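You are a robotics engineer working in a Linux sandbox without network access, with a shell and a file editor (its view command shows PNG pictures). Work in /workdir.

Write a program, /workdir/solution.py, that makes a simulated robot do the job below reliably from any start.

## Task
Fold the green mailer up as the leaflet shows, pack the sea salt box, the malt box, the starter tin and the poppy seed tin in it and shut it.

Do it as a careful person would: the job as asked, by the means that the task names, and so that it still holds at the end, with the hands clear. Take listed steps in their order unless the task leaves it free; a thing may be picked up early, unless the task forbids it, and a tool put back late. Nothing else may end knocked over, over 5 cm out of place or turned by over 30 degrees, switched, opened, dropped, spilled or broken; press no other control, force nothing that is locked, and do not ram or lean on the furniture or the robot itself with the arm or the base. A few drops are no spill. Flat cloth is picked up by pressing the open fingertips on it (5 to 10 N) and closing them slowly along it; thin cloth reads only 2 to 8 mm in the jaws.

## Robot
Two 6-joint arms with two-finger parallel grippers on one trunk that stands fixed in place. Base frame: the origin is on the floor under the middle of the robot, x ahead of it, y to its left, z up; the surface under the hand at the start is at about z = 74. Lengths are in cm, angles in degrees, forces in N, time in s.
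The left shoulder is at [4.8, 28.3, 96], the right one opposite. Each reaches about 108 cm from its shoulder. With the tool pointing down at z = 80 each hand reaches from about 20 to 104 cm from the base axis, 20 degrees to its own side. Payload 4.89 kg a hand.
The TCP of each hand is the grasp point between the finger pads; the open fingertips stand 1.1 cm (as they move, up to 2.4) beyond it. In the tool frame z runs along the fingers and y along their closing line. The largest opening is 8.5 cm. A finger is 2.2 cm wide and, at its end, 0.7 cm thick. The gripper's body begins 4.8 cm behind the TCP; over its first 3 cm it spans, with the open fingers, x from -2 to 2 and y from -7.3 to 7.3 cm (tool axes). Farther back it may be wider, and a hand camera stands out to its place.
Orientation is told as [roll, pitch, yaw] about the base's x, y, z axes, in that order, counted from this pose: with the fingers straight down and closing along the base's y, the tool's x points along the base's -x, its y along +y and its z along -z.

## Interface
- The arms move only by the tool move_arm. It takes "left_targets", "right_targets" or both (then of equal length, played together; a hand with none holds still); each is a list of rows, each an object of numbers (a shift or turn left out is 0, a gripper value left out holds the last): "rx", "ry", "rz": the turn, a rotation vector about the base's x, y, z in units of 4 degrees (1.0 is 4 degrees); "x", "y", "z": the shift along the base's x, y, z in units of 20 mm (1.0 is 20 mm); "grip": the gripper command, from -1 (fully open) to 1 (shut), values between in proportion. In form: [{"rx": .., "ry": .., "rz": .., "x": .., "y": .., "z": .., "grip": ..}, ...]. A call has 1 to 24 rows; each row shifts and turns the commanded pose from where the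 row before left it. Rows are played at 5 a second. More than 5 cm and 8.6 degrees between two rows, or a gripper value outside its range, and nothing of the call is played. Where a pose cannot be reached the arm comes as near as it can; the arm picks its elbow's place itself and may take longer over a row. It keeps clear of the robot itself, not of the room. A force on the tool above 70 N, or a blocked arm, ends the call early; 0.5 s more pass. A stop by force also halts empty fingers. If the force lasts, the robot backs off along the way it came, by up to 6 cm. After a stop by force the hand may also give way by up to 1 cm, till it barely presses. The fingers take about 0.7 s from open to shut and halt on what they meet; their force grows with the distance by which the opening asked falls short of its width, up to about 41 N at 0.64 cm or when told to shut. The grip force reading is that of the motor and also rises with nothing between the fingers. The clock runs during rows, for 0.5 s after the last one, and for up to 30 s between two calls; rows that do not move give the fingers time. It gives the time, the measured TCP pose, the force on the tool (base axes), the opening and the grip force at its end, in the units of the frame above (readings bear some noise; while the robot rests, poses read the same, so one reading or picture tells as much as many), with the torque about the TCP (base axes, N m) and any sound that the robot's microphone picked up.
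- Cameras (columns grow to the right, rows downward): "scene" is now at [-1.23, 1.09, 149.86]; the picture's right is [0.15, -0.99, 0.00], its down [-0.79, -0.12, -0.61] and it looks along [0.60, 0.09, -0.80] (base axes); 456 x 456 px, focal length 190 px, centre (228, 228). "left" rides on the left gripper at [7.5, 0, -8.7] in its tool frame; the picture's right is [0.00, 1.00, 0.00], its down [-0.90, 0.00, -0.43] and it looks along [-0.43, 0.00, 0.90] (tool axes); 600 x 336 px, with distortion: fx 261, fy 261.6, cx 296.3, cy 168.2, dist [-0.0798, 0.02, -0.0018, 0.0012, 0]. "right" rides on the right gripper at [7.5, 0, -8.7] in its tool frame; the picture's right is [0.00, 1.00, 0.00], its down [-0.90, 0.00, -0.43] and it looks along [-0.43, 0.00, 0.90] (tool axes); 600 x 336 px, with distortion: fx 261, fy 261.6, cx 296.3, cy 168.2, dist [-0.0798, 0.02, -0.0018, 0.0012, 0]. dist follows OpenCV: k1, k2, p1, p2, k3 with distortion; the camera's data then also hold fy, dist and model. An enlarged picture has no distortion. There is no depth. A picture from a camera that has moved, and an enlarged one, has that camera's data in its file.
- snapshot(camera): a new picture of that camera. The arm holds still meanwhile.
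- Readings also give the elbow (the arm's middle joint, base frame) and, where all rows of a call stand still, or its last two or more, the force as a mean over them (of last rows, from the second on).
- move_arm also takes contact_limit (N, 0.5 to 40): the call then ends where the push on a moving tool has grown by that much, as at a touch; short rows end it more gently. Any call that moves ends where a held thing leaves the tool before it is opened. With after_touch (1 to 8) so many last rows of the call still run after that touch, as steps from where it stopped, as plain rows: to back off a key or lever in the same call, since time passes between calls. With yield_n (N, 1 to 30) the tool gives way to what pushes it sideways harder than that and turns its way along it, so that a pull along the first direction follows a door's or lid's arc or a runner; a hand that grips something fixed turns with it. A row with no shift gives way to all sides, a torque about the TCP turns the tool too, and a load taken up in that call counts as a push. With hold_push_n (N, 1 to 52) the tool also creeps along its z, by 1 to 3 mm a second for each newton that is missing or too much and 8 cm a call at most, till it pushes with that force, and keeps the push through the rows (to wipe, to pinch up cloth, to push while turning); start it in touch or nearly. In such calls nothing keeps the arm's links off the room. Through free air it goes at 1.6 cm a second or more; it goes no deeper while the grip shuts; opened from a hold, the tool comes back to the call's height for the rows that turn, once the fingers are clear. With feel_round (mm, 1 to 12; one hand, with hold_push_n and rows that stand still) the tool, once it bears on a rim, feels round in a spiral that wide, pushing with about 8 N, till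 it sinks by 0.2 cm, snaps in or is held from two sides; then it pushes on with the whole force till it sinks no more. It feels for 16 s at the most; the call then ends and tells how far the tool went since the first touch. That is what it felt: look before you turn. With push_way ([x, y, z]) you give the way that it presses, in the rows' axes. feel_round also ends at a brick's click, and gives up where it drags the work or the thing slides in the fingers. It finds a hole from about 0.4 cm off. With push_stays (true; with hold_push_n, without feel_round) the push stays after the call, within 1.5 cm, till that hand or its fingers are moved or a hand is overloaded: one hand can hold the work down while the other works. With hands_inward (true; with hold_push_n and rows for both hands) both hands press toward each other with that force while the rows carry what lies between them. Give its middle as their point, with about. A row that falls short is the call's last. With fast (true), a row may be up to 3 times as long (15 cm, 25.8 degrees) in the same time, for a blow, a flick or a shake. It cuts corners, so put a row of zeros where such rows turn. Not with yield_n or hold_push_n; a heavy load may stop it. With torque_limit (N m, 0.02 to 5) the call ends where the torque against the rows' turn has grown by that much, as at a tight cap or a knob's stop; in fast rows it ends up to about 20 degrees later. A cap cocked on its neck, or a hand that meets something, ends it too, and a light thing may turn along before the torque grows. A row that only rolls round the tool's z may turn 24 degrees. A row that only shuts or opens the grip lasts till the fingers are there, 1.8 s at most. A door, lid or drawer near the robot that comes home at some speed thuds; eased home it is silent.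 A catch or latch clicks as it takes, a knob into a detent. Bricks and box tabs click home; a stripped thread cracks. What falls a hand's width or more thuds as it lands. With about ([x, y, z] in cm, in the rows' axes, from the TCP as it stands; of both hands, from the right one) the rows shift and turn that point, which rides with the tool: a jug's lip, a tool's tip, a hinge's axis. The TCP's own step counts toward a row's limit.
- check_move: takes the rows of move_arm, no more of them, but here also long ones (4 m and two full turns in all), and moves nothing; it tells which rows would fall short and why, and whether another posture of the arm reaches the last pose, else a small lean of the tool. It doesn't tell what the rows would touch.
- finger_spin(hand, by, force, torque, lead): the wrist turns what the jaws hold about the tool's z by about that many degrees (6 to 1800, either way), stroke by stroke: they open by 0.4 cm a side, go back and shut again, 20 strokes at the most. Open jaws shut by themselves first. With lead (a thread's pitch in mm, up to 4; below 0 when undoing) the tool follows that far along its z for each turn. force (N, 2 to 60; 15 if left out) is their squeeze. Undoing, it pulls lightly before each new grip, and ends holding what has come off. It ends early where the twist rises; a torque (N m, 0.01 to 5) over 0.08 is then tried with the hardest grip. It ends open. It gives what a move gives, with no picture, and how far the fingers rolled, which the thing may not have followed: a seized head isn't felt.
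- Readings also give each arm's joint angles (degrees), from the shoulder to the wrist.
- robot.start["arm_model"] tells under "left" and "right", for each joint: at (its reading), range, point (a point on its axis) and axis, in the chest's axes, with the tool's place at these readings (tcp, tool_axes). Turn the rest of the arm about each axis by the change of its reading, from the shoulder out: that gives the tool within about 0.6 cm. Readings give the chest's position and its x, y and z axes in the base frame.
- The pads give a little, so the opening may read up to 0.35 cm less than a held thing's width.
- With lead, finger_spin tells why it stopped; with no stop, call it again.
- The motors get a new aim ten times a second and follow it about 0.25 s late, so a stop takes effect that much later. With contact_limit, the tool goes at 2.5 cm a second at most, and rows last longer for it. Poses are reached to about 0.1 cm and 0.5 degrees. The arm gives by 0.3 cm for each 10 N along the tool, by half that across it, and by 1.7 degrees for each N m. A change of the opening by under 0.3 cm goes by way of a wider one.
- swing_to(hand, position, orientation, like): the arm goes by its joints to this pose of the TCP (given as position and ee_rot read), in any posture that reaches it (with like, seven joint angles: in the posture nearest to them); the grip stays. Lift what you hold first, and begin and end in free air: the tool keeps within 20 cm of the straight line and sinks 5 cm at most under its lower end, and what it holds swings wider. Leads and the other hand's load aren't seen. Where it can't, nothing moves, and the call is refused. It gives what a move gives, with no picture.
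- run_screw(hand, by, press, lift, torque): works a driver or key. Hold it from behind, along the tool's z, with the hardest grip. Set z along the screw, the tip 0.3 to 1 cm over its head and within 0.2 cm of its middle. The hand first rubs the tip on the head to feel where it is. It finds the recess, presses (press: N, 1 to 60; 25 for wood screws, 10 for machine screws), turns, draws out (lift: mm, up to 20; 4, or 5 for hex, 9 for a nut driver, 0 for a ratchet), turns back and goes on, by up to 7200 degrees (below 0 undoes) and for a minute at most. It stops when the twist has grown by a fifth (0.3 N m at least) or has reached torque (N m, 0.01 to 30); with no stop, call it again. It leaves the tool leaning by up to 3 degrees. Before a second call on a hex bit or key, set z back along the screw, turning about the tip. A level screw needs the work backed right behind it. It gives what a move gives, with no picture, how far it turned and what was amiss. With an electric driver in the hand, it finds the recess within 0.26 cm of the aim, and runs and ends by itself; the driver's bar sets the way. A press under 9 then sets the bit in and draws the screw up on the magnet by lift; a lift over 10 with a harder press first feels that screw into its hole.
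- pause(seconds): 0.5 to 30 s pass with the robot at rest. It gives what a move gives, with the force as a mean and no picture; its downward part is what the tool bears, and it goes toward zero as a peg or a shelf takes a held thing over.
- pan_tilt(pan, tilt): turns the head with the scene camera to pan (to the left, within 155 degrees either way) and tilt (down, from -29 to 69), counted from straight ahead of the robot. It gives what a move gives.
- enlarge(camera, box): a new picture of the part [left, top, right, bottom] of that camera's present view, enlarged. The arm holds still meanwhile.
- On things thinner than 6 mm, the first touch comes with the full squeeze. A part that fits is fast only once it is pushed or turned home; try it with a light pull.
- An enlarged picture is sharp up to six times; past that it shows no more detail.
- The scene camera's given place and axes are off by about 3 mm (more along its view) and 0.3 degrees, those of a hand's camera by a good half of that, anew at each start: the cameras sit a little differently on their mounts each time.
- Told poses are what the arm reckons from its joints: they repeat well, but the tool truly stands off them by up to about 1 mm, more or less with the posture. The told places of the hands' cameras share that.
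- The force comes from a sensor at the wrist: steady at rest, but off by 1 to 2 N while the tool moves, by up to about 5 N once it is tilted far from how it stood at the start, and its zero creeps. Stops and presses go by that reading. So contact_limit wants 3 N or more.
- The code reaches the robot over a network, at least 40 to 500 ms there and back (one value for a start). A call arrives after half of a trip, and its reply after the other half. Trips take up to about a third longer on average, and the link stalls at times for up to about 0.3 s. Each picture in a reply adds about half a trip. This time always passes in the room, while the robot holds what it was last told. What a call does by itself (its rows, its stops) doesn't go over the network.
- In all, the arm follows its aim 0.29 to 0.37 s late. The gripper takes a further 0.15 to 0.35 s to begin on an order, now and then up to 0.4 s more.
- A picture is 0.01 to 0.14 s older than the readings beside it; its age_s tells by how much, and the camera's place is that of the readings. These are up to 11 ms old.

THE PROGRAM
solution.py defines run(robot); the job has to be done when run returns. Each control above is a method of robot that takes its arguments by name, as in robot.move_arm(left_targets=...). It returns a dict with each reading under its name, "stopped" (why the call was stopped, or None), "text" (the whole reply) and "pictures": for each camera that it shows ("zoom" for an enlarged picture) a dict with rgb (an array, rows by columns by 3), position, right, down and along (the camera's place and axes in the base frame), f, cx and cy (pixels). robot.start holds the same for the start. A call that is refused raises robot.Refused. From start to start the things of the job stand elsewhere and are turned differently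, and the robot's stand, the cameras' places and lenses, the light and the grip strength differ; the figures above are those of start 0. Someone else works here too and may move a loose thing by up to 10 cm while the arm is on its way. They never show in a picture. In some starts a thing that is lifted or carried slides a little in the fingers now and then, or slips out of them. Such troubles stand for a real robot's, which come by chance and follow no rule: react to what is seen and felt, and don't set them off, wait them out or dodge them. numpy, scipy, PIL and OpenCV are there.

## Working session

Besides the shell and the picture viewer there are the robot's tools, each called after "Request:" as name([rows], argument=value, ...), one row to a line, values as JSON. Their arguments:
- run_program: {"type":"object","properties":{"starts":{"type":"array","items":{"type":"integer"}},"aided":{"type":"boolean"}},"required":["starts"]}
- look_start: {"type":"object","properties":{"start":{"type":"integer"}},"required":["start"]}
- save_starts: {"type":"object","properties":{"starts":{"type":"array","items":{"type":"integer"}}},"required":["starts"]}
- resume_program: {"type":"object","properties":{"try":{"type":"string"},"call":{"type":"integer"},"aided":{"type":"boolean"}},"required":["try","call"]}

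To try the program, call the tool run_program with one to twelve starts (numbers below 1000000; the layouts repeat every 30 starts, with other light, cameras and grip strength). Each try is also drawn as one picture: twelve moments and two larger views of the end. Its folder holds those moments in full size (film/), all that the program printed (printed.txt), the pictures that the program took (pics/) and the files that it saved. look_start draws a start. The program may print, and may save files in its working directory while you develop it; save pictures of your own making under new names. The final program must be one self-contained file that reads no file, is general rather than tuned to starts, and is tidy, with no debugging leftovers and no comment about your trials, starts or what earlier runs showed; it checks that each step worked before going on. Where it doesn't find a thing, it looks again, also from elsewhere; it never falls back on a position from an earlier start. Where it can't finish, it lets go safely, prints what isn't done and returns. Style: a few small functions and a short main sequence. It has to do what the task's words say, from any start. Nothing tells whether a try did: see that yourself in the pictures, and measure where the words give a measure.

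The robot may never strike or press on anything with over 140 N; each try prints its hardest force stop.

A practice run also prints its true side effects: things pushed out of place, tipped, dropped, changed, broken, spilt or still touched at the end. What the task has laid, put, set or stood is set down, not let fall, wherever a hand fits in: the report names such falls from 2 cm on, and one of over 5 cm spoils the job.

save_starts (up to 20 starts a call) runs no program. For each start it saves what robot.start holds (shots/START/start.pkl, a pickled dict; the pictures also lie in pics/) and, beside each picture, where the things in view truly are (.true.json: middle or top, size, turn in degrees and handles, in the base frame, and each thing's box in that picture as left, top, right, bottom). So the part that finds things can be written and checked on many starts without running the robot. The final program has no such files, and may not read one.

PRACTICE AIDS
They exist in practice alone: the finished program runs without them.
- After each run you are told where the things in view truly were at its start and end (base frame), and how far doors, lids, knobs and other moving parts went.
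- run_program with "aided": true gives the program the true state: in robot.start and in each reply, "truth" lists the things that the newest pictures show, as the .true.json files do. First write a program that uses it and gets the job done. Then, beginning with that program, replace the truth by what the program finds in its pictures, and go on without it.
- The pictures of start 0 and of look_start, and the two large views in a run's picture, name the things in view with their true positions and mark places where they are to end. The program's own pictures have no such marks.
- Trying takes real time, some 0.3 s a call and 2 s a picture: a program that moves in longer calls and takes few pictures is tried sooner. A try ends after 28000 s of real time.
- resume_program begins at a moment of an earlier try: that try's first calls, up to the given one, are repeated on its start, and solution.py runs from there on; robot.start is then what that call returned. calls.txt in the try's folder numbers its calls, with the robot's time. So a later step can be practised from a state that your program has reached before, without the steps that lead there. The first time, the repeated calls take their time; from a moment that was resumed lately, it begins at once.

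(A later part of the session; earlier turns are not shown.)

```bash
cd /workdir && cat p3_place.py
```

```text
# ---------------------------------------------------------------- the table and what is on it

POSE = {'x': 2, 'y': 2, 'yaw': 6}


class Job(Arms):
    """The robot with what it knows of the mailer, the goods and the table."""

    def __init__(self, robot):
        super().__init__(robot)
        self.head = Picture(robot.snapshot(camera='scene')['pictures']['scene'])
        self.gains = {camera: colour_gains(Picture(data)) for camera, data in robot.start['pictures'].items()}
        self.correction = np.eye(3), np.zeros(3)
        self.mailer = self.edge = self.bare = self.tall = None
        self.goods, self.packed = {}, []

    def look(self, point, radius):
        """An enlarged picture from the head, round a point in the robot's frame."""
        half = self.head.lens[0, 0] * radius / ((point - self.head.place) @ self.head.axes[2])
        middle = np.clip(self.head.project(point), half, vec(*self.head.rgb.shape[1::-1]) - half)
        box = [int(value) for value in (*middle - half, *middle + half)]
        data = self.robot.enlarge(camera='scene', box=box)['pictures']['zoom']
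        return Picture(data, self.gains['scene'], self.correction)

    def look_from(self, side):
        """A picture from a hand, with its grey fingertips blacked out."""
        self.go(side, [STILL, STILL], yielding=True)
        picture = Picture(self.robot.snapshot(camera=HAND[side])['pictures'][HAND[side]], self.gains[HAND[side]])
        fingers = [BRICK * (1.1, 0.55, 2) + (0, way * (self.width(side) / 2 + 0.3), -1.8) for way in (-1, 1)]
        fingers = [self.to_robot(self.tip(side) + corners @ self.orientation(side).T) for corners in fingers]
        picture.rgb[draw(picture.rgb.shape, [hull(picture.project(corners)) for corners in fingers]) > 0] = 0
        return picture

    def reaches(self, side, pose):
        rows, _ = self.rows(side, [pose])
        return 'would fall short' not in self.robot.check_move(**{HAND[side] + '_targets': rows})['text']

    def take_frame(self, mailer):
        self.origin, self.axes = vec(mailer['x'], mailer['y'], TABLE), turn(z=mailer['yaw'])

    def park(self):
        """Take both hands up and out of the head's view."""
        self.move({side: [np.maximum(self.tip(side), (-99, -99, 14)),
                          [self.to_mailer(vec(54, -46 * side, TABLE + 20)), tool(), 0]] for side in HAND}, 4.5)


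def views_from_above(job):
    """Pictures of the table from the hands' cameras, for what the head does not show."""
    for side in HAND:
        for x, y in ((68, 32), (88, 30), (78, 22)):
            job.go(side, [[job.to_mailer(vec(x, -y * side, TABLE + 26)), tool(), 0]], 4.5)
            yield job.look_from(side)
        job.park()


def locate_blank(job):
    """Find the flat blank anywhere on the table."""
    job.park()
    for picture in chain([job.look(vec(80, 0, TABLE), 42)], views_from_above(job)):
        guess = search_mailer(picture, blank_about(vec(80, 0, TABLE), 0), np.arange(-180, 180, 4))
        if guess:
            job.mailer, found = fit_mailer(picture, guess, POSE)
            if found > 150:
                return
    raise Trouble('the flat mailer was not found')


def calibrate(job):
    """Find the table's edge, and correct the head's camera by two opposite views from a hand."""
    for _ in range(3):
        locate_blank(job)
        before, fits, edges = job.mailer, [], []
        side = 1 if pivot(before)[1] < 0 else -1
        above = job.to_mailer(vec(min(pivot(before)[0], 76), pivot(before)[1], TABLE + 22))
        for way in (side, -side):
            job.go(side, [[above, tool()], [above + (7 * way, 0, 0), tool(90 - 90 * way)]], 4.5)
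            picture = job.look_from(side)
            fits.append(fit_mailer(picture, before, {**POSE, 'z': 1}, span=24)[0])
            edges.append(find_table_edge(picture, TABLE, 0))
        locate_blank(job)
        if all(edges) and apart(before, job.mailer) < 0.4 and apart(*fits) < 1.5:
            x, y, yaw = (np.mean([fit[key] for fit in fits]) for key in POSE)
            spin = turn(z=yaw - before['yaw'])
            job.correction = spin, vec(x, y, 0) - spin @ (before['x'], before['y'], 0)
            job.edge = np.mean(edges, axis=0)
            return
    raise Trouble("the table's edge was not found")


def apart(first, second):
    """Roughly how far the mailer has moved between two poses."""
    shift = np.hypot(first['x'] - second['x'], first['y'] - second['y'])
    return shift + 0.15 * abs(wrap(first['yaw'] - second['yaw']))


def edge_x(job, y):
    return job.edge[0] - y * np.tan(np.radians(job.edge[1]))


def survey(job, names):
    """Find the named goods on the table, and return the pictures of it."""
    pictures = [job.look(vec(82, y, TABLE), 33) for y in (27, -27)]
    missing = set(names)
    for group in chain([pictures], ([picture] for picture in views_from_above(job))):
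        for name in sorted(missing):
            seen = [find_good(picture, name, TABLE, vec(82, job.mailer['y'], TABLE), 58) for picture in group]
            seen = [good for good in seen if good and -2 < good.centre[0] - job.edge[0] < 48]
            if seen:
                job.goods[name] = min(seen, key=lambda good: good.misfit)
                missing.remove(name)
        if not missing:
            return pictures
    raise Trouble('not found: ' + ', '.join(sorted(missing)))


def map_table(job, pictures):
    """Mark where the wood is bare but for the job's things, and where other things may stand up.

    Any coloured patch may stand up, unless it is printed on white paper.
    """
    job.bare, job.tall = np.zeros((2, *GRID.shape[:2]), bool)
    for picture in pictures:
        rgb = cv2.GaussianBlur(picture.rgb, (0, 0), 1)
        red, yellow = tints(rgb)
        own = outlines(job.mailer) + [good.corners for good in job.goods.values()]
        own = cv2.dilate(draw(red.shape, [hull(picture.project(corners)) for corners in own]), np.ones((13, 13))) > 0
        other = without_specks(~(own | (abs(red - 0.115) < 0.075) & (abs(yellow - 0.21) < 0.1)))
        white = without_specks(other & is_white(red, yellow, rgb[..., 1]), 3)
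        coloured = without_specks(other & (np.hypot(red, yellow) > 0.12) & without_specks(~white, 61))
        job.bare |= sample(np.uint8(~other), picture.project(GRID + (0, 0, TABLE))) > 0
        for height in (3, 4.5, 6):
            job.tall |= sample(np.uint8(coloured), picture.project(GRID + (0, 0, TABLE + height))) > 0
    behind_edge = GRID[..., 0] - edge_x(job, GRID[..., 1])
    job.bare &= behind_edge > 0
    job.tall &= behind_edge > 5


def distance_to(mask):
    return cv2.distanceTransform(np.uint8(mask == 0), cv2.DIST_L2, 5) * CELL


# ---------------------------------------------------------------- handling the goods

GRIP_HEIGHT = 0.55
CARRY_HEIGHT = 3.5


def obstacles(job, but):
    """Points on everything that a hand should keep clear of, in the mailer's frame."""
    points = [GRID[job.tall] + (0, 0, TABLE + height) for height in (2, 4, 6.5)]
    points += [EDGES[name][0] @ axes.T + shift for name, (axes, shift) in frames(job.mailer).items()]
    points += [(good.corners + np.roll(good.corners, shift, 0)) / 2
               for name, good in job.goods.items() if name != but for shift in (0, 2, 4)]
    points = job.to_mailer(np.concatenate(points))
    return points[points[:, 2] > 0.6]


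def clearance(points, pose):
    """About how near the gripper comes to any of the points."""
    point, axes, opening = pose
    x, y, depth = ((points - point) @ axes * (1, 1, -1)).T
    half, links = opening / 2, 6.1 + opening / 8.5
    wide = blend(depth, (0, 0.6, 3.8, 4.2, 8, 10.5, 12, 21),
                 (half + 0.7, half + 1.25, half + 1.25, half + 2.6, links, links, 3.7, 5))
    ahead = blend(depth, (3.8, 6, 9, 10, 14, 17), (1.1, 1.9, 1.9, 9.3, 9.3, 5))
    behind = blend(depth, (3.8, 6, 9, 10), (1.1, 1.9, 1.9, 5))
    return np.max([abs(y) - wide, x - ahead, -x - behind, -depth], axis=0).min(initial=9)


def leaning(bearing, lean):
    """Pads upright, the camera toward the bearing and the wrist leaning that way too."""
    return turn(z=bearing + 90) @ tool(-90, 0, -lean)


def side_of(job, name):
    return 1 if job.to_mailer(job.goods[name].centre)[0] > 0 else -1


def grip_point(job, good, lean):
    """Where the fingertips take a thing: low, but clear of the table."""
    height = max(GRIP_HEIGHT, 0.25 + 1.1 * cos_sin(lean)[1])
    return job.to_mailer(good.centre) + (0, 0, good.size[2] / 2 - 1.9 + height)


def suits_tray(good, lean, width):
    return lean < 20 and width == good.size[1]


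def choose_grasp(job, side, good):
    """The bearing, lean and width of the best grasp, or None."""
    points, options = obstacles(job, good.name), []
    along = good.yaw - np.degrees(np.arctan2(job.axes[1, 0], job.axes[0, 0]))
    is_round = good.size[0] == good.size[1]
    for offset in range(0, 360, 15 if is_round else 90):
        bearing, width = wrap(along + offset + 90) - 90, good.size[1 if offset % 180 == 0 else 0]
        for lean in (8, 18, 28, 38):
            room = min(clearance(points, [grip_point(job, good, lean), leaning(bearing, lean), width + 2.2]), 1.5)
            cost = 0.9 * (not suits_tray(good, lean, width)) - room + abs(bearing + 90) / 400 + lean / 100
            if abs(bearing + 90) < 105 and room > -0.3:
                options.append((cost, bearing, lean, width))
    for _, bearing, lean, width in sorted(options):
        if job.reaches(side, [grip_point(job, good, lean) + (0, 1, 0), leaning(bearing, lean), width + 2.2]):
            return bearing, lean, width
    return None


def travel(job, side, pose, **options):
    """Go to a pose over the table, round the outside of the mailer if that stands up."""
    start, end = job.tip(side), pose[0]
    ways = []
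    if np.linalg.norm((end - start)[:2]) > 6 or np.linalg.norm(turn_between(job.orientation(side), pose[1])) > 45:
        height = max(end[2], min(start[2], 9), CARRY_HEIGHT)
        first, last = vec(*start[:2], max(start[2], height)), vec(*end[:2], height)
        out, back = (vec(side * max(side * u, 25 if job.mailer.get('back') else 0), v, z) for u, v, z in (first, last))
        lean = np.degrees(np.arccos(-max(job.orientation(side)[2, 2], pose[1][2, 2], -0.99)))
        ways = [first, out, [None, leaning(-90, lean)], back, [None, *pose[1:]], last]
    return job.go(side, ways + [pose], **options)


def pick_up(job, side, name):
    """Grip a thing after a close look at it. Returns the grasp, or None if it was not gripped."""
    height, been_near = 9, False
    for _ in range(6):
        good = job.goods[name]
        grasp = choose_grasp(job, side, good)
        if grasp is None:
            return None
        bearing, lean, width = grasp
        axes = leaning(bearing, lean)
        travel(job, side, [grip_point(job, good, lean) - height * axes[:, 2], axes, width + 2.2])
        seen = find_good(job.look_from(side), name, good.centre[2] - good.size[2] / 2, good.centre, 14)
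        if seen is None and height == 9:
            return None
        job.goods[name], been_near = seen or good, been_near or height < 9
        if been_near and seen and np.linalg.norm(seen.centre - good.centre) < 0.7:
            break
        height = 3.8 if seen else 9
    else:
        return None
    point = grip_point(job, seen, lean)
    job.go(side, [point - 2.5 * axes[:, 2], point], 0.6, contact_limit=6)
    if job.tip(side)[2] < point[2] + 0.4:
        job.grip(side, 0)
        if abs(job.width(side) - width + 0.15) < 0.5:
            return grasp
        job.grip(side, width + 2.2)
    job.go(side, [job.drawn_back(side, 9)])
    return None


def holds(job, side, width):
    return job.width(side) > width - 1


def put_down(job, side, point, width):
    """Lower what the hand still holds till it stands, let go and draw back."""
    if holds(job, side, width):
        job.go(side, [point - (0, 0, 0.7)], 0.3, carrying=True, contact_limit=4)
        job.grip(side, width + 0.6, yielding=True)
        job.go(side, [job.drawn_back(side, 9)])


def free_spot(job, side, name, needed):
    """The nearest place to set a thing down, away from the area that is needed."""
    others = [hull(on_grid(good.corners)) for key, good in job.goods.items() if key != name]
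    room = np.min([distance_to(needed) - 5, distance_to(~job.bare) - 5, distance_to(job.tall) - 8.5,
                   distance_to(draw(GRID.shape, others)) - 6, 90 - GRID[..., 0],
                   side * job.to_mailer(GRID)[..., 0] - 15], axis=0)
    way = np.linalg.norm((GRID - job.goods[name].centre)[..., :2], axis=-1)
    best = (np.minimum(room, 0.5) - way / 40).argmax()
    check(room.flat[best] > -2.5, f'there is no room to set the {name} aside')
    return job.to_mailer(GRID.reshape(-1, 3)[best] + (0, 0, TABLE))


def set_aside(job, side, name, grasp, needed):
    """Put the held thing down on free table, a box with its long side toward the robot."""
    _, lean, width = grasp
    good, spot = job.goods[name], free_spot(job, side, name, needed) + (0, 0, GRIP_HEIGHT)
    bearing = -90 + 70 * side if width > good.size[1] else -90
    travel(job, side, [spot + (0, 0, 2.5), leaning(bearing, lean), 0], carrying=True)
    put_down(job, side, job.tip(side) * (1, 1, 0) + (0, 0, GRIP_HEIGHT), width)


# ---------------------------------------------------------------- sliding the blank into place

OVERHANG = 7.0   # from the middle of the base to the table's edge, when the folding begins
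DRAW_IN = 5.0    # how far the mailer is moved on to the table once its front wall stands
FOLDED = 19, 20, 8   # the room that the folded mailer and the hands take: half width, half depth and middle v
FRONT_CORNER = {side: vec(14 * side, -5.55, 0) for side in HAND}
BACK_CORNER = {side: vec(14 * side, 5.55, 0) for side in HAND}
FLAP_CORNER = {side: vec(8.2 * side, 21.5, 0) for side in HAND}


def pivot(mailer):
    """The middle of the smallest circle round the flat blank."""
    return vec(mailer['x'], mailer['y'], TABLE) + turn(z=mailer['yaw']) @ (0, 4.6, 0)


def blank_about(point, yaw):
    x, y, _ = point - turn(z=yaw) @ (0, 4.6, 0)
    return {'x': x, 'y': y, 'z': TABLE, 'yaw': yaw}


def corner_point(blank, corner, offset=(1.4, 1.1)):
    """Where a fingertip stands in one of the blank's inner corners, in the robot's frame."""
    return vec(blank['x'], blank['y'], TABLE) + turn(z=blank['yaw']) @ (corner + np.sign(corner) * (*offset, 0))


def stroke(blank, shift, spin):
    count = int(max(abs(spin) / 5, np.linalg.norm(shift) / 2)) + 1
    return [blank_about(pivot(blank) + part * shift, blank['yaw'] + part * spin)
            for part in np.linspace(0, 1, count + 1)]


def overreach(side, x, y):
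    """How far a point on the table lies beyond the easy reach of an upright hand."""
    return np.maximum(np.hypot(x - 6, y + 42 * side) - 89.5, 0)


def strain(job, blank, corners, shifts):
    """For each shift of the blank along x, how badly the fingertips would stand in these corners."""
    left, right = tips = [corner_point(blank, corner) for corner in corners]
    too_far = sum(overreach(side, x + shifts, y) ** 4 for side, (x, y, _) in zip(HAND, tips))
    off_the_table = sum(np.maximum(edge_x(job, y) - 0.6 - x - shifts, 0) ** 2 for x, y, _ in tips)
    slant = np.degrees(np.arctan2(right[0] - left[0], left[1] - right[1]))
    return 3 * too_far + 0.5 * off_the_table + 0.05 * max(abs(slant) - 50, 0) ** 2


def plan_turn(job, blank, goal):
    """The first stroke of the easiest way to turn the blank square, at pairs of opposite corners."""
    wanted, ahead = wrap(goal['yaw'] - blank['yaw']), pivot(goal) + (4, 0, 0) - pivot(blank)
    way, shifts = int(np.sign(wanted)), np.arange(-30, 30, 0.25)
    pairs = [(BACK_CORNER[-way], FRONT_CORNER[way]), *((FRONT_CORNER[side], FLAP_CORNER[-side]) for side in HAND)]
    pairs += [pair[::-1] for pair in pairs]
    poses = stroke(blank, vec(0, np.clip(ahead[1], -0.07 * abs(wanted), 0.07 * abs(wanted)), 0), wanted)
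    strains = np.array([[strain(job, pose, pair, shifts) for pair in pairs] for pose in poses])
    effort = vec(*(1, 0.1, 0.1) * 2)[:, None, None] * (shifts[:, None] - shifts) ** 2
    going_on = strains + np.maximum(ahead[0] - shifts, 0.1 * (shifts - ahead[0]))
    best = going_on.copy()
    for step in reversed(range(len(poses) - 1)):
        going_on[step] = strains[step] + (effort + best[step + 1][:, None]).min(2)
        best[step] = np.minimum(going_on[step], strains[step] + 10 + going_on[step].min(0))
    shift = np.abs(shifts).argmin()
    pair = going_on[0, :, shift].argmin()
    for step in range(1, len(poses)):
        shift = (effort[pair, shift] + best[step, pair]).argmin()
        poses[step]['x'] += shifts[shift]
        if best[step, pair, shift] < going_on[step, pair, shift]:
            break
    return pairs[pair], poses[:step + 1]


def plan_stroke(job, blank, goal):
    """Two corners for the left and the right fingertip, and the poses through which they take the blank.

    The blank is either pushed straight at two like corners or turned at two opposite ones. It is
    never driven by the edges of both ears, between which the fingers would wedge and buckle it.
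    """
    wanted, axes = wrap(goal['yaw'] - blank['yaw']), turn(z=goal['yaw'])
    u, v, _ = (pivot(goal) - pivot(blank)) @ axes
    if abs(wanted) > np.clip(2.5 * abs(v), 2.5, 20):
        return plan_turn(job, blank, goal)
    corners = BACK_CORNER if v < 0 else FRONT_CORNER
    return (corners[-1], corners[1]), stroke(blank, axes @ (np.clip(u, -abs(v), abs(v)), v, 0), wanted)


def in_place(blank, goal):
    _, v, _ = vec(blank['x'] - goal['x'], blank['y'] - goal['y'], 0) @ turn(z=goal['yaw'])
    return abs(v) < 0.6 and abs(wrap(blank['yaw'] - goal['yaw'])) < 3


def plan_slide(job, goal):
    """All the poses that the blank is to pass through."""
    poses = [job.mailer]
    for _ in range(6):
        if not in_place(poses[-1], goal):
            poses += plan_stroke(job, poses[-1], goal)[1]
    return poses


def area_round(mailer, *boxes):
    """The part of the table under boxes that are given by half width, half depth and middle v."""
    boxes = [BRICK[[0, 2, 6, 4]] * (width, depth, 0) + (0, v, 0) for width, depth, v in boxes]
    return draw(GRID.shape, [on_grid(box @ turn(z=mailer['yaw']).T + (mailer['x'], mailer['y'], 0)) for box in boxes])


def area_needed(poses):
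    """The part of the table that the blank sweeps, and that the folding takes at its last pose."""
    swept = draw(GRID.shape, [on_grid(corners) for pose in poses for corners in outlines(pose)])
    return swept | area_round(poses[-1], FOLDED, (23, 8.5, DRAW_IN / 2), (26, 2, DRAW_IN))


def in_the_way(job, needed):
    room = distance_to(needed)
    return [name for name, good in job.goods.items() if sample(room, on_grid(good.corners)[None]).min() < 1.2]


def choose_goal(job):
    """The place at the table's edge with the most room for the hands and the fewest goods in the way."""
    options, tall = [], distance_to(job.tall)
    for y in range(-10, 11, 2):
        goal = {'x': edge_x(job, y) + OVERHANG, 'y': y, 'z': TABLE, 'yaw': job.edge[1] - 90}
        poses = plan_slide(job, goal)
        ends = on_grid(vec(goal['x'] + DRAW_IN, poses[-1]['y'], 0) + np.outer((-1, 1), (0, 30, 0)))
        cramped = max(0, 10 - sample(tall, ends[None]).min())
        cost = cramped + len(in_the_way(job, area_needed(poses))) + abs(poses[-1]['y']) / 8
        options.append((cost + abs(poses[-1]['y'] - y) / 4, y, goal))
    return min(options)[2]


def slide_blank(job, corners, poses):
    """Stand a fingertip on the table in each of two corners, and push the blank through its poses.

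    The fingers push with their narrow sides, as their backs tend to climb on the card.
    """
    (u, v, _), at_flap = corners[0], max(corner[1] for corner in corners) > 20
    across = at_flap and u * v * (poses[-1]['yaw'] - poses[0]['yaw']) > 0
    tip, camera = (vec(1.1, 0.65), 0) if across else (vec(0.65, 1.1), 90)
    camera += 180 * (abs(wrap(poses[len(poses) // 2]['yaw'] + camera)) < 90)
    play = (0.3, 0.3) if at_flap else (0.65, 0)

    def at(side, blank, gap, height):
        point = corner_point(blank, corners[side > 0], tip + gap) + (0, 0, height)
        lean = turn(y=-2.5 * max(overreach(side, *point[:2]) - 1.5, 0))
        return [job.to_mailer(point), job.axes.T @ lean @ turn(z=blank['yaw']) @ tool(camera), 0]

    job.move({side: [at(side, poses[0], 1.2, height) for height in (7, 2.5)] for side in HAND}, 4)
    now, found = fit_mailer(job.look(pivot(poses[0]), 28), poses[0], POSE, span=8)
    if found < 100 or apart(now, poses[0]) > 0.8:
        return
    height = {}
    for side in HAND:
        job.go(side, [at(side, poses[0], 1.2, 0.6)], 0.5, contact_limit=5)
        touched = job.go(side, [at(side, poses[0], 1.2, -0.35)], 0.12, contact_limit=4)
        height[side] = 0.04 + (job.tip(side)[2] if touched else 0.05)
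        if height[side] > 0.26:
            return
        job.go(side, [at(side, poses[0], 1.2, height[side])])
    job.move({side: [at(side, pose, play, height[side]) for pose in poses + poses[-1:]]
              + [at(side, poses[-1], 1, height[side] + 0.1)] for side in HAND}, 1, contact_limit=12)


def place_blank(job):
    """Clear the goods from its way and bring the blank square to the table's edge, front wall overhanging."""
    goal = None
    for _ in range(24):
        locate_blank(job)
        map_table(job, survey(job, COLOURS))
        goal = goal or choose_goal(job)
        job.take_frame(goal)
        needed = area_needed(plan_slide(job, goal))
        for name in in_the_way(job, needed)[:1]:
            side = side_of(job, name)
            grasp = pick_up(job, side, name)
            if grasp:
                set_aside(job, side, name, grasp, needed)
            break
        else:
            if in_place(job.mailer, goal):
                return job.take_frame(job.mailer)
            slide_blank(job, *plan_stroke(job, job.mailer, goal))
    raise Trouble("the flat mailer could not be brought to the table's edge")
```

```bash
cd /workdir && cat p4_fold.py pdev.py main_std.py
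```

```text
# ---------------------------------------------------------------- folding the tray

def hand(side, swing=0, out=0, ahead=0):
    """A hand's orientation: the camera swung toward its own side, the wrist leaning out and toward the lid."""
    return tool(side * swing - 90, side * out, ahead)


def stand_by(job, sides=HAND):
    """Take the hands out to the sides of the mailer."""
    job.move({side: [[vec(27 * side, -8, 14), hand(side), 0]] for side in sides})


def observe(job, *folds):
    """Find the mailer's place anew, and the angles of the named folds."""
    picture = job.look(job.to_robot(vec(0, 5, 4)), 26)
    mailer = job.mailer
    for _ in range(2):
        mailer = fit_mailer(picture, mailer, POSE, span=12)[0]
        for fold in folds:
            least = -44 if 'ear' in fold[0] else 56 if fold == 'back' and 'front' in mailer else 0
            mailer[fold] = find_fold(picture, mailer, fold, range(least, 125, 4))
        mailer, found = fit_mailer(picture, mailer, {**POSE, **dict.fromkeys(folds, 8)}, span=6)
        if found > 130:
            job.mailer = mailer
            job.take_frame(mailer)
            return [mailer[fold] for fold in folds]
        picture = job.look(job.to_robot(vec(0, 5, 4)), 36)
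        mailer = search_mailer(picture, job.mailer, np.arange(-45, 46, 3))
        check(mailer, 'the mailer is not found')
    raise Trouble('the mailer is not folded as it should be')


def behind_back_wall(side, angle, radius=19, u=5.8):
    axes = hand(side, blend(angle, (10, 90), (0, 90)), blend(angle, (20, 70, 120, 160), (60, 48, 15, 10)),
                blend(angle, (20, 90, 120, 160), (-4, 12, 15, 5)))
    cos, sin = cos_sin(angle)
    return against((side * u, 5.4 + radius * cos, HALF_CARD + radius * sin), (0, sin, -cos), axes)


def raise_back_wall(job, side):
    """Tip the blank over the table's edge to get a finger under its flap; then hold the base and lift the flap."""
    spot, pressing = vec(-3 * side, -11.2, 0), hand(-side, out=10)
    x, y, _ = job.to_robot(spot)
    depth = 0.21 * (edge_x(job, y) - x) - 2 * HALF_CARD
    job.mailer['back'] = 10
    job.move({-side: [[spot + (0, 0, 6), pressing, 0], spot + (0, 0, 1)],
              side: [[vec(14 * side, 23.7, 8), behind_back_wall(side, 0)[1], 0], vec(11 * side, 23.7, 2.4)]})
    job.go(-side, [against(spot - (0, 0, depth), (0, 0, 1), pressing, gap=0)], 0.3)
    job.go(side, [vec(5.8 * side, 23.7, 2.4)], 2)
    job.go(-side, [spot + (0, 0, 1), spot + (0, 0, 5), [vec(-side, -0.5, 6), hand(-side, ahead=-38), 8],
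                   vec(-side, -0.5, 2.6)], 2)
    job.hold_down(-side, 14)
    observe(job)
    job.go(side, [behind_back_wall(side, angle) for angle in (*range(15, 116, 5), *range(105, 44, -10))], 2)
    job.stop_holding(-side)
    job.move({side: [job.tip(side) + (16 * side, 0, 0)], -side: [job.tip(-side) + (0, -4, 4)]})
    job.mailer['back'] = 62


def crease_back_wall(job, side, beyond):
    """Fold the back wall forward far enough that it springs back to upright."""
    def near_hinge(angle):
        return behind_back_wall(side, angle, 5.2, 0)

    start = int(job.mailer['back']) - 17
    point, axes, _ = behind_back_wall(side, start)
    job.move({-side: [[vec(-17.5 * side, 0, 6), hand(-side, 90, 30), 6.5], vec(-17.5 * side, 0, 1.9)],
              side: [[point + (16 * side, 0, 0), axes, 0], point]})
    job.hold_down(-side, 18)
    job.go(side, [behind_back_wall(side, angle, u=blend(angle, (100, 120), (5.8, 0)))
                  for angle in (*range(start, 121, 5), 125)] + [near_hinge(122), near_hinge(135)], 2)
    job.go(side, [near_hinge(angle) for angle in range(140, 171, 5)], 0.25, contact_limit=8)
    job.go(side, [job.tip(side) + (0, -0.5, -1.3)], 0.25, yielding=True)
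    for _ in range(14):
        _, v, z = job.tip(side, measured=True) - (0, 5.3, HALF_CARD)
        if np.degrees(np.arctan2(z, v) + np.arcsin(0.46 / np.hypot(z, v))) > beyond:
            break
        job.go(side, [job.tip(side) + (0, -0.1, -0.28), STILL], 0.15, yielding=True)
    job.go(side, [*map(near_hinge, range(150, 119, -10)), behind_back_wall(side, 120, u=0),
                  *(behind_back_wall(side, angle) for angle in (100, 85, 70))], 2)
    job.go(side, [job.tip(side) + (16 * side, 0, 0)])
    job.stop_holding(-side)
    job.mailer.update({'back': 95, ('back ear', -1): -37, ('back ear', 1): -37})


def fold_back_wall(job):
    side, beyond = 1 if job.mailer['y'] <= 0 else -1, 158
    for _ in range(7):
        if 'back' in job.mailer:
            stand_by(job)
            if observe(job, 'back')[0] > 86:
                return
            if job.mailer['back'] < 8:
                place_blank(job)
        if job.mailer.get('back', 0) < 35:
            raise_back_wall(job, side)
        else:
            crease_back_wall(job, side, beyond)
            beyond += 3
    raise Trouble('the back wall does not stay up')


def outside_front_wall(angle, radius=4.8):
    axes, (cos, sin) = hand(1, out=10, ahead=blend(angle, (60, 120), (-30, -15))), cos_sin(angle)
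    return [vec(5, -5.4 - radius * cos - 0.15 * sin, HALF_CARD + radius * sin - 0.15 * cos) + 1.1 * axes[:, 0], axes, 0]


def pinch(job, side, thickness):
    """Shut the jaws on the card, and once more if their hold is weak."""
    job.grip(side, 0)
    if job.squeeze(side) < 13:
        job.grip(side, thickness + 0.5)
        job.grip(side, 0)
    check(thickness - 0.2 < job.width(side) < thickness + 0.4, 'the fingers missed the card')


def let_go(job, side):
    job.grip(side, 3, yielding=True)
    job.go(side, [job.drawn_back(side, 7)])


def pinch_front_wall(job, side):
    """Draw the leaning front wall upright between the jaws, and hold the mailer by it."""
    job.go(side, [vec(16 * side, -8, 12), [vec(6.3 * side, -6.4, 11), hand(side, 90, 10), 6.5], vec(5 * side, -6.4, 3.6)])
    job.go(side, [[vec(5 * side, -5.4, 3.6), None, 1.5], [None, None, 0]], 0.4)
    pinch(job, side, 0.3)


def fold_front_wall(job):
    """Lift the overhanging front wall from below, crease it and draw the mailer on to the table by it."""
    job.move({-1: [[vec(-15, -3, 6), hand(-1, 0, 25, -16), 0], vec(-4, -2, 4), vec(-4, 0.8, 1.9)],
              1: [[vec(5, -15, 6), outside_front_wall(0)[1], 0], vec(5, -15, -2)]})
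    job.hold_down(-1, 16)
    angles = *range(-10, 111, 10), 112, *range(105, 44, -10)
    job.go(1, [outside_front_wall(-20, 5), *map(outside_front_wall, angles)], 1.5)
    job.go(1, [job.tip(1) + (0, -2, 4), vec(9, -8, 12)])
    pinch_front_wall(job, 1)
    job.stop_holding(-1)
    job.go(-1, [job.tip(-1) - (0, 1, 0), job.drawn_back(-1, 9) - (3, 1, 0), vec(-22, -2, 12)])
    job.go(1, [job.tip(1) + (0, DRAW_IN, 0)], 1)
    job.mailer['x'], job.mailer['y'], _ = job.to_robot(vec(0, DRAW_IN, 0))
    job.mailer['front'] = 90
    check(observe(job, 'front')[0] > 80, 'the front wall is not up')
    felt = np.clip(job.tip(1, measured=True)[1] + 5.45, -0.5, 0.5)  # the jaws place the wall better than the head does
    job.correction = job.correction[0], job.correction[1] + job.axes[:, 1] * felt
    observe(job)


def behind_ear(side, end, angle):
    if end > 0:
        axes = hand(side, 0, blend(angle, (130, 165), (50, 43)), blend(angle, (0, 60, 110, 165), (10, -10, -12, -28)))
    else:
        axes = hand(side, 0, 50, blend(angle, (0, 70, 130, 165), (-10, 0, 0, 8)))
    (cos, sin), radius = cos_sin(angle), 3.7 if end > 0 else 3.4
    return against((side * (9 + radius * cos), end * (5.4 - radius * sin), 2.1), (side * sin, end * cos, 0), axes)


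def fold_ears(job, side):
    """Fold the ears of one side in so far that they spring back to square."""
    for end, ear, start in ((1, ('back ear', side), -40), (-1, ('front ear', side), -10)):
        for _ in range(3):
            point, axes, _ = behind_ear(side, end, start)
            job.go(side, [[point + (6 * side, 3 * end, 5), axes, 0], point + (2 * side, 2.5 * end, 0),
                          point + (0, 1.5 * end, 0)])
            job.go(side, [behind_ear(side, end, angle) for angle in (*range(start, 161, 10), 169)], 1.5)
            job.go(side, [STILL, *(behind_ear(side, end, angle) for angle in range(155, 64, -15))], 1.5)
            job.go(side, [job.tip(side) + (9 * side, 0, 4)])
            job.mailer[ear] = 85
            if observe(job, 'back', ear)[1] > 65:
                break
        else:
            raise Trouble(f'the {HAND[side]} {ear[0]} does not stay in')


def under_side_wall(side, angle):
    axes, (cos, sin) = hand(side, 0, blend(angle, (0, 90), (45, 40)), blend(angle, (30, 90), (0, -10))), cos_sin(angle)
    return against((side * (9.33 + 11.2 * cos), 0, HALF_CARD + 11.2 * sin), (side * sin, 0, -cos), axes)


def straighten_back_wall(job, side):
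    """Push the lid forward if it leans back, as the ear then stands too high for the side wall to go over."""
    if observe(job, 'back')[0] > 88:
        return
    beside, behind = vec(22 * side, 10.5, 11.5), vec(11.5 * side, 10.5, 11.5)
    job.go(side, [[vec(22 * side, 0, 9), hand(side, 0, 45), 0], beside, behind])
    job.go(side, [vec(11.5 * side, 5.2, 11.5), STILL], 1)
    job.go(side, [behind, beside, vec(22 * side, 0, 9)])
    job.mailer['back'] = 90


def get_under_side_wall(job, side):
    """Tip the mailer with the other hand, so that a finger gets under the side wall."""
    point, axes = job.tip(-side), job.orientation(-side)
    tipping, edge = turn(y=-7 * side), vec((-9.5 if job.mailer.get(('outer', -side)) else -22) * side, 0, 0)
    job.move({-side: [[edge + tipping @ (point - edge), tipping @ axes]],
              side: [[vec(25.5 * side, 0, 6), hand(side, 0, 45), 0]]}, 1.5)
    job.go(side, [vec(24.5 * side, 0, 1)], 1.5)
    job.go(side, [vec(20.5 * side, 0, 1)], 0.5, contact_limit=6)
    if job.go(-side, [[point, axes]], 0.5, contact_limit=12):  # the front wall has slid in the jaws
        job.go(-side, [[None, None, 0.5], STILL, STILL, [point, axes]], 0.5)
        pinch(job, -side, 0.3)


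def raise_side_wall(job, side):
    """Stand the side wall up on a finger, with the back wall upright beside it."""
    is_up = False
    for _ in range(6):
        straighten_back_wall(job, side)
        if not is_up:
            get_under_side_wall(job, side)
        job.go(side, [under_side_wall(side, angle) for angle in (*range(30 if is_up else 10, 91, 10), 95)], 1)
        job.mailer['outer', side] = 90
        back, outer = observe(job, 'back', ('outer', side))
        is_up = outer > 75
        if is_up and back > 85:
            return
    check(is_up, f'the {HAND[side]} wall did not come up')


def astride(side, inner, outer):
    """The pose with one fingertip at each of two points (u, z) across a side wall."""
    (u, z), (across, drop) = np.add(inner, outer) / 2, np.subtract(outer, inner) * (1, -1)
    axes = turn(x=10) @ hand(side, 0, np.degrees(np.arctan2(drop, across)))
    return [vec(side * u, 0, z), axes, np.hypot(across, drop) - 0.7]


ROLL = (((7.3, 11.15), (11.3, 7.8)), ((5.3, 9.55), (10, 5.5)), ((4.3, 7.05), (9.85, 4.2)), ((4.3, 4), (9.85, 2.6)),
        ((5.5, 1.8), (9.85, 1.5)), ((6.6, 0.9), (9.85, 0.9)), ((7.5, 0.85), (9.85, 0.85)), ((8.15, 0.85), (9.85, 0.85)))
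ROLL_FROM_OPEN = (((10, 12), (16, 7)), ((9, 10), (14.5, 4)), ((6, 9.5), (11, 5)), *ROLL[1:])
SQUEEZE_ONLY = (((7, 8), (10.8, 8)), ((7, 0.85), (10.8, 0.85)), *ROLL[-2:])


def roll_side_wall(job, side, stages):
    """Roll the inner wall down over the ears between the jaws, and stroke its tabs into their slots."""
    for part in (stages[:-3], stages[-3:]):
        job.go(side, [pose for tips in part for pose in (astride(side, *tips), STILL)] + [STILL], 0.6, yielding=True)
        if job.width(side) > job.opening[side] + 1.2:  # the wall's edge has caught on the inner finger
            job.go(side, [astride(side, (2.3, 2), (11, 2)), STILL, STILL], 1, yielding=True)
            break
    else:
        low = job.tip(side)
        job.go(side, [[None, None, 0], *[STILL] * 4], yielding=True)
        job.go(side, [[None, None, 1.3], *[STILL] * 4, job.drawn_back(side, 1.8)], yielding=True)
        job.grip(side, 0.8, yielding=True)
        job.go(side, [low], 0.3, yielding=True)
        job.grip(side, 3, yielding=True)
    job.go(side, [job.drawn_back(side, 12)], 2.5)


def sprung_open(job, side):
    """Whether the side wall is seen to slant outward."""
    job.go(side, [[vec(22 * side, 0, 11), hand(side, 0, 45), 0]])
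    u, v = np.meshgrid(np.arange(11.5, 13, 0.2), np.arange(-4, 1, 0.5))
    return shows_card(job.look(job.origin, 20), job.to_robot(np.stack([side * u, v, u - 9], -1))).mean() > 0.5


def press_tabs_home(job, side):
    """Press on the top of a rolled wall, and tell whether both tabs have clicked."""
    for v in (-0.5, 1):
        if job.clicks < 2 and not sprung_open(job, side):
            job.go(side, [[vec(8.9 * side, v, 10), hand(side, ahead=-10), 0], vec(8.9 * side, v, 7.3)])
            job.go(side, [vec(8.9 * side, v, 5.5)], 0.2, contact_limit=12)
            job.go(side, [vec(8.9 * side, v, 13)])
    return job.clicks >= 2


def lock_side_wall(job, side):
    """Raise a side wall, roll it in and lock it."""
    raise_side_wall(job, side)
    job.clicks, stages = 0, ROLL
    for _ in range(8):
        roll_side_wall(job, side, stages)
        if press_tabs_home(job, side):
            job.mailer.update({('outer', side): 90, ('top', side): 81, ('inner', side): 98})
            return
        stages = SQUEEZE_ONLY
        if sprung_open(job, side):
            job.mailer['outer', side], job.clicks, stages = 48, 0, ROLL_FROM_OPEN
            straighten_back_wall(job, side)
    raise Trouble(f'the tabs of the {HAND[side]} wall did not lock')


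def hand_over(job, side):
    """Pass the front wall to the hand of this side."""
    pinch_front_wall(job, side)
    let_go(job, -side)
    job.go(-side, [vec(-20 * side, -6, 12)])
    observe(job)


def fold_side_walls(job):
    fold_ears(job, -1)
    hand_over(job, -1)
    fold_ears(job, 1)
    lock_side_wall(job, 1)
    hand_over(job, 1)
    lock_side_wall(job, -1)
    let_go(job, 1)
    stand_by(job)
    check(min(observe(job, 'back', 'front', ('outer', -1), ('outer', 1))) > 75, 'the walls do not stand')

# ================================================================ development only
import functools, pickle, builtins
def print(*a, **k):
    with open('log.txt', 'a') as f: builtins.print(*a, **k, file=f)
    if 'TROUBLE' in str(a) or 'ALL DONE' in str(a): builtins.print(*a)
def _f(a, n=1): return '[' + ' '.join(f'{x:.{n}f}' for x in np.ravel(a)) + ']'
TRUTH = {}
_ab = lambda n: 'LID' if n == 'lid' else ''.join(w[0] for w in n.split()).upper()
class Spy:
    def __init__(s, r): s.r = r; s.start = r.start; s.Refused = r.Refused; s.n = 0; s.clock = 0
    def __getattr__(s, k):
        def call(**kw):
            out = getattr(s.r, k)(**kw); s.n += 1; s.clock = out.get('clock', s.clock)
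            for t in out.get('truth') or []: TRUTH[t['name'].replace('green mailer ', '')] = t
            if k == 'move_arm' and ('short' in out['text'] or 'reach' in out['text']): print('   text:', [l[:260] for l in out['text'].split('\n') if 'short' in l or 'reach' in l])
            st = out.get('stopped')
            if st and 'as much as was asked' not in st: print('   stop:', st.replace('; the commanded pose is now the measured one', '')[:150])
            return out
        return call
def say(job, tag, *more):
    print(f'{job.robot.clock:.0f}s #{job.robot.n}', tag, *more)
def hands(job):
    return ' '.join(f"{HAND[s][0]}{_f(job.tip(s, True))} F{_f(vec(*job.reply[HAND[s] + '_wrist_force']) @ job.axes, 0)} w{job.width(s):.1f}" for s in HAND)
def truth(job):
    m = TRUTH.get('green mailer')
    if not m or not job.mailer: return ''
    e = (vec(job.mailer['x'], job.mailer['y'], 0) - m['centre']) @ job.axes
    return f"err {_f(e[:2], 2)} {wrap(job.mailer['yaw'] - m['yaw']):.1f} | " + ' '.join(f"{_ab(n)}={t['now']:.0f}" for n, t in sorted(TRUTH.items()) if 'now' in t and abs(t['now']) > 1.5 and 'stamp' not in n)
def pose_of(m): return _f([m['x'], m['y'], m['yaw']])
def after(name, text):
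    f = globals().get(name)
    if f is None: return
    def g(job, *a, **k):
        r = f(job, *a, **k); t = text(job, r, *a)
        if t is not None: say(job, name, t)
        return r
    globals()[name] = g
def good_err(job, n):
    g = job.goods[n]; t = TRUTH.get(n)
    return f"{n[:4]}{_f(g.centre[:2], 0)}m{g.misfit:.2f}" + (f" e{_f((g.centre - t['centre'])[:2])}" if t else '') + ('!' if g.size[2] > 2 else '')
after('calibrate', lambda j, r: f"edge {_f(j.edge, 2)} corr {_f(j.correction[0] @ (75, 0, 0) + j.correction[1] - (75, 0, 0), 2)}")
after('choose_goal', lambda j, r: pose_of(r) + ' from ' + pose_of(j.mailer) + ' ' + truth(j) + ' '.join(good_err(j, n) for n in j.goods))
after('slide_blank', lambda j, r, c, p: f"{_f(np.array(c)[:, :2], 0)} from {pose_of(j.mailer)} to {pose_of(p[-1])} {hands(j)} {j.reply['stopped'] and 'STOPPED'}")
after('pick_up', lambda j, r, s, n: f"{r and _f(r)} w{j.width(s):.2f} {good_err(j, n)}")
after('put_down', lambda j, r, s, p, w: f"{r} {_f(p)}")
after('place_blank', lambda j, r: pose_of(j.mailer) + ' ' + truth(j))
def _nm(k): return k if isinstance(k, str) else 'LR'[k[1] > 0] + _ab(k[0])
def _true(keys):
    full = lambda k: {'back': 'back wall', 'front': 'front wall', 'flap': 'tuck flap'}.get(k, k) if isinstance(k, str) else HAND[k[1]] + ' ' + {'outer': 'outer wall', 'wing': 'lid wing'}.get(k[0], k[0])
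    return [TRUTH.get(full(k), {}).get('now', np.nan) for k in keys]
def _err(job):
    m = TRUTH.get('green mailer')
    if not m: return pose_of(job.mailer)
    e = (vec(job.mailer['x'], job.mailer['y'], 0) - m['centre']) @ job.axes
    return f"{pose_of(job.mailer)} e{_f(e[:2])}{wrap(job.mailer['yaw'] - m['yaw']):.0f}"
after('observe', lambda j, r, *k: _err(j) + ''.join(f' {_nm(a)}={b:.0f}/{c:.0f}' for a, b, c in zip(k, r, _true(k))))
after('press_tabs_home', lambda j, r, s: f'clicks {j.clicks}')
after('sprung_open', lambda j, r, *a: f'{r} ' + truth(j))
after('hand_over', lambda j, r, s: save(j, f'hand{s}'))
after('choose_slot', lambda j, r, *a: _f(r))
after('find_in_tray', lambda j, r, s, n: r and f"{_f(j.to_mailer(r.centre))} m{r.misfit:.2f} " + (f"e{_f(r.centre - TRUTH[n]['centre'])}" if n in TRUTH else ''))
after('lid_gap', lambda j, r: f'{r:.2f} ' + truth(j))
def save(job, tag):
    d = {k: v for k, v in job.__dict__.items() if k not in ('robot', 'reply')}
    d['head'] = job.head.__dict__; d['goods'] = {n: g.__dict__ for n, g in job.goods.items()}
    pickle.dump(d, open(f'job_{tag}.pkl', 'wb')); say(job, 'SAVED', tag)
def restore(robot, path):
    def obj(c, d): o = c.__new__(c); o.__dict__.update(d); return o
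    job = obj(Job, pickle.load(open(path, 'rb'))); job.robot = Spy(robot); job.reply = robot.start; job.__dict__.setdefault('packed', []); job.__dict__.setdefault('gains', dict.fromkeys(('scene', 'left', 'right'), np.ones(3)))
    job.head = obj(Picture, job.head); job.goods = {n: obj(Good, g) for n, g in job.goods.items()}
    return job
NAMES = [f.__name__ for f, _ in STEPS.values()]
TIMES = {f.__name__: n for f, n in STEPS.values()}
def steps(job, first='calibrate', last='shut_lid'):
    for name in NAMES[NAMES.index(first):NAMES.index(last) + 1]:
        def step(job):
            try: globals()[name](job)
            except (Trouble, job.robot.Refused) as t:
                say(job, 'TROUBLE', name, t, hands(job)); job.look(job.to_robot(vec(0, 5, 4)), 26); print(truth(job)); raise
        if attempt(job, step, TIMES[name]): return
        save(job, name)
    inside = [n[:4] + _f(job.to_mailer(vec(*TRUTH[n]['centre']))) for n in COLOURS if n in TRUTH]
    print('ALL DONE', truth(job), *inside)
def peek(job, tag, *only):
    old = dict(TRUTH); job.look(job.to_robot(vec(0, 2, 6)), 24); m = TRUTH['green mailer']
    o = ' '.join(f"{_ab(n)}={t['now']:.1f}" + '?' * (t is old.get(n)) for n, t in sorted(TRUTH.items()) if 'now' in t and (_ab(n) in only or not only and abs(t['now']) > 1.5))
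    _, v, z = (vec(*TRUTH.get('lid', m)['centre']) - m['centre']) @ turn(z=m['yaw'])
    say(job, tag, _f(job.to_mailer(vec(*m['centre']))), f"{wrap(m['yaw'] - job.mailer['yaw']):.0f} bw{np.degrees(np.arctan2(z, v - 5.4)):.1f}", o, hands(job), job.clicks or '')
def dump(): builtins.print(open('log.txt').read())
def rebase(job, opening, pose=None):
    job.opening = dict(zip((-1, 1), opening)); job.sync()
    if pose: job.mailer.update(zip(POSE, pose)); job.take_frame(job.mailer)
after('draw_from_walls', lambda j, r, *a: f"{_f(j.to_mailer(r.centre))} {_f(r.size)}")
after('pinch', lambda j, r, s, t: f"w{j.width(s):.2f} g{j.squeeze(s):.0f}")
def run(robot):
    steps(Job(Spy(robot)))
```

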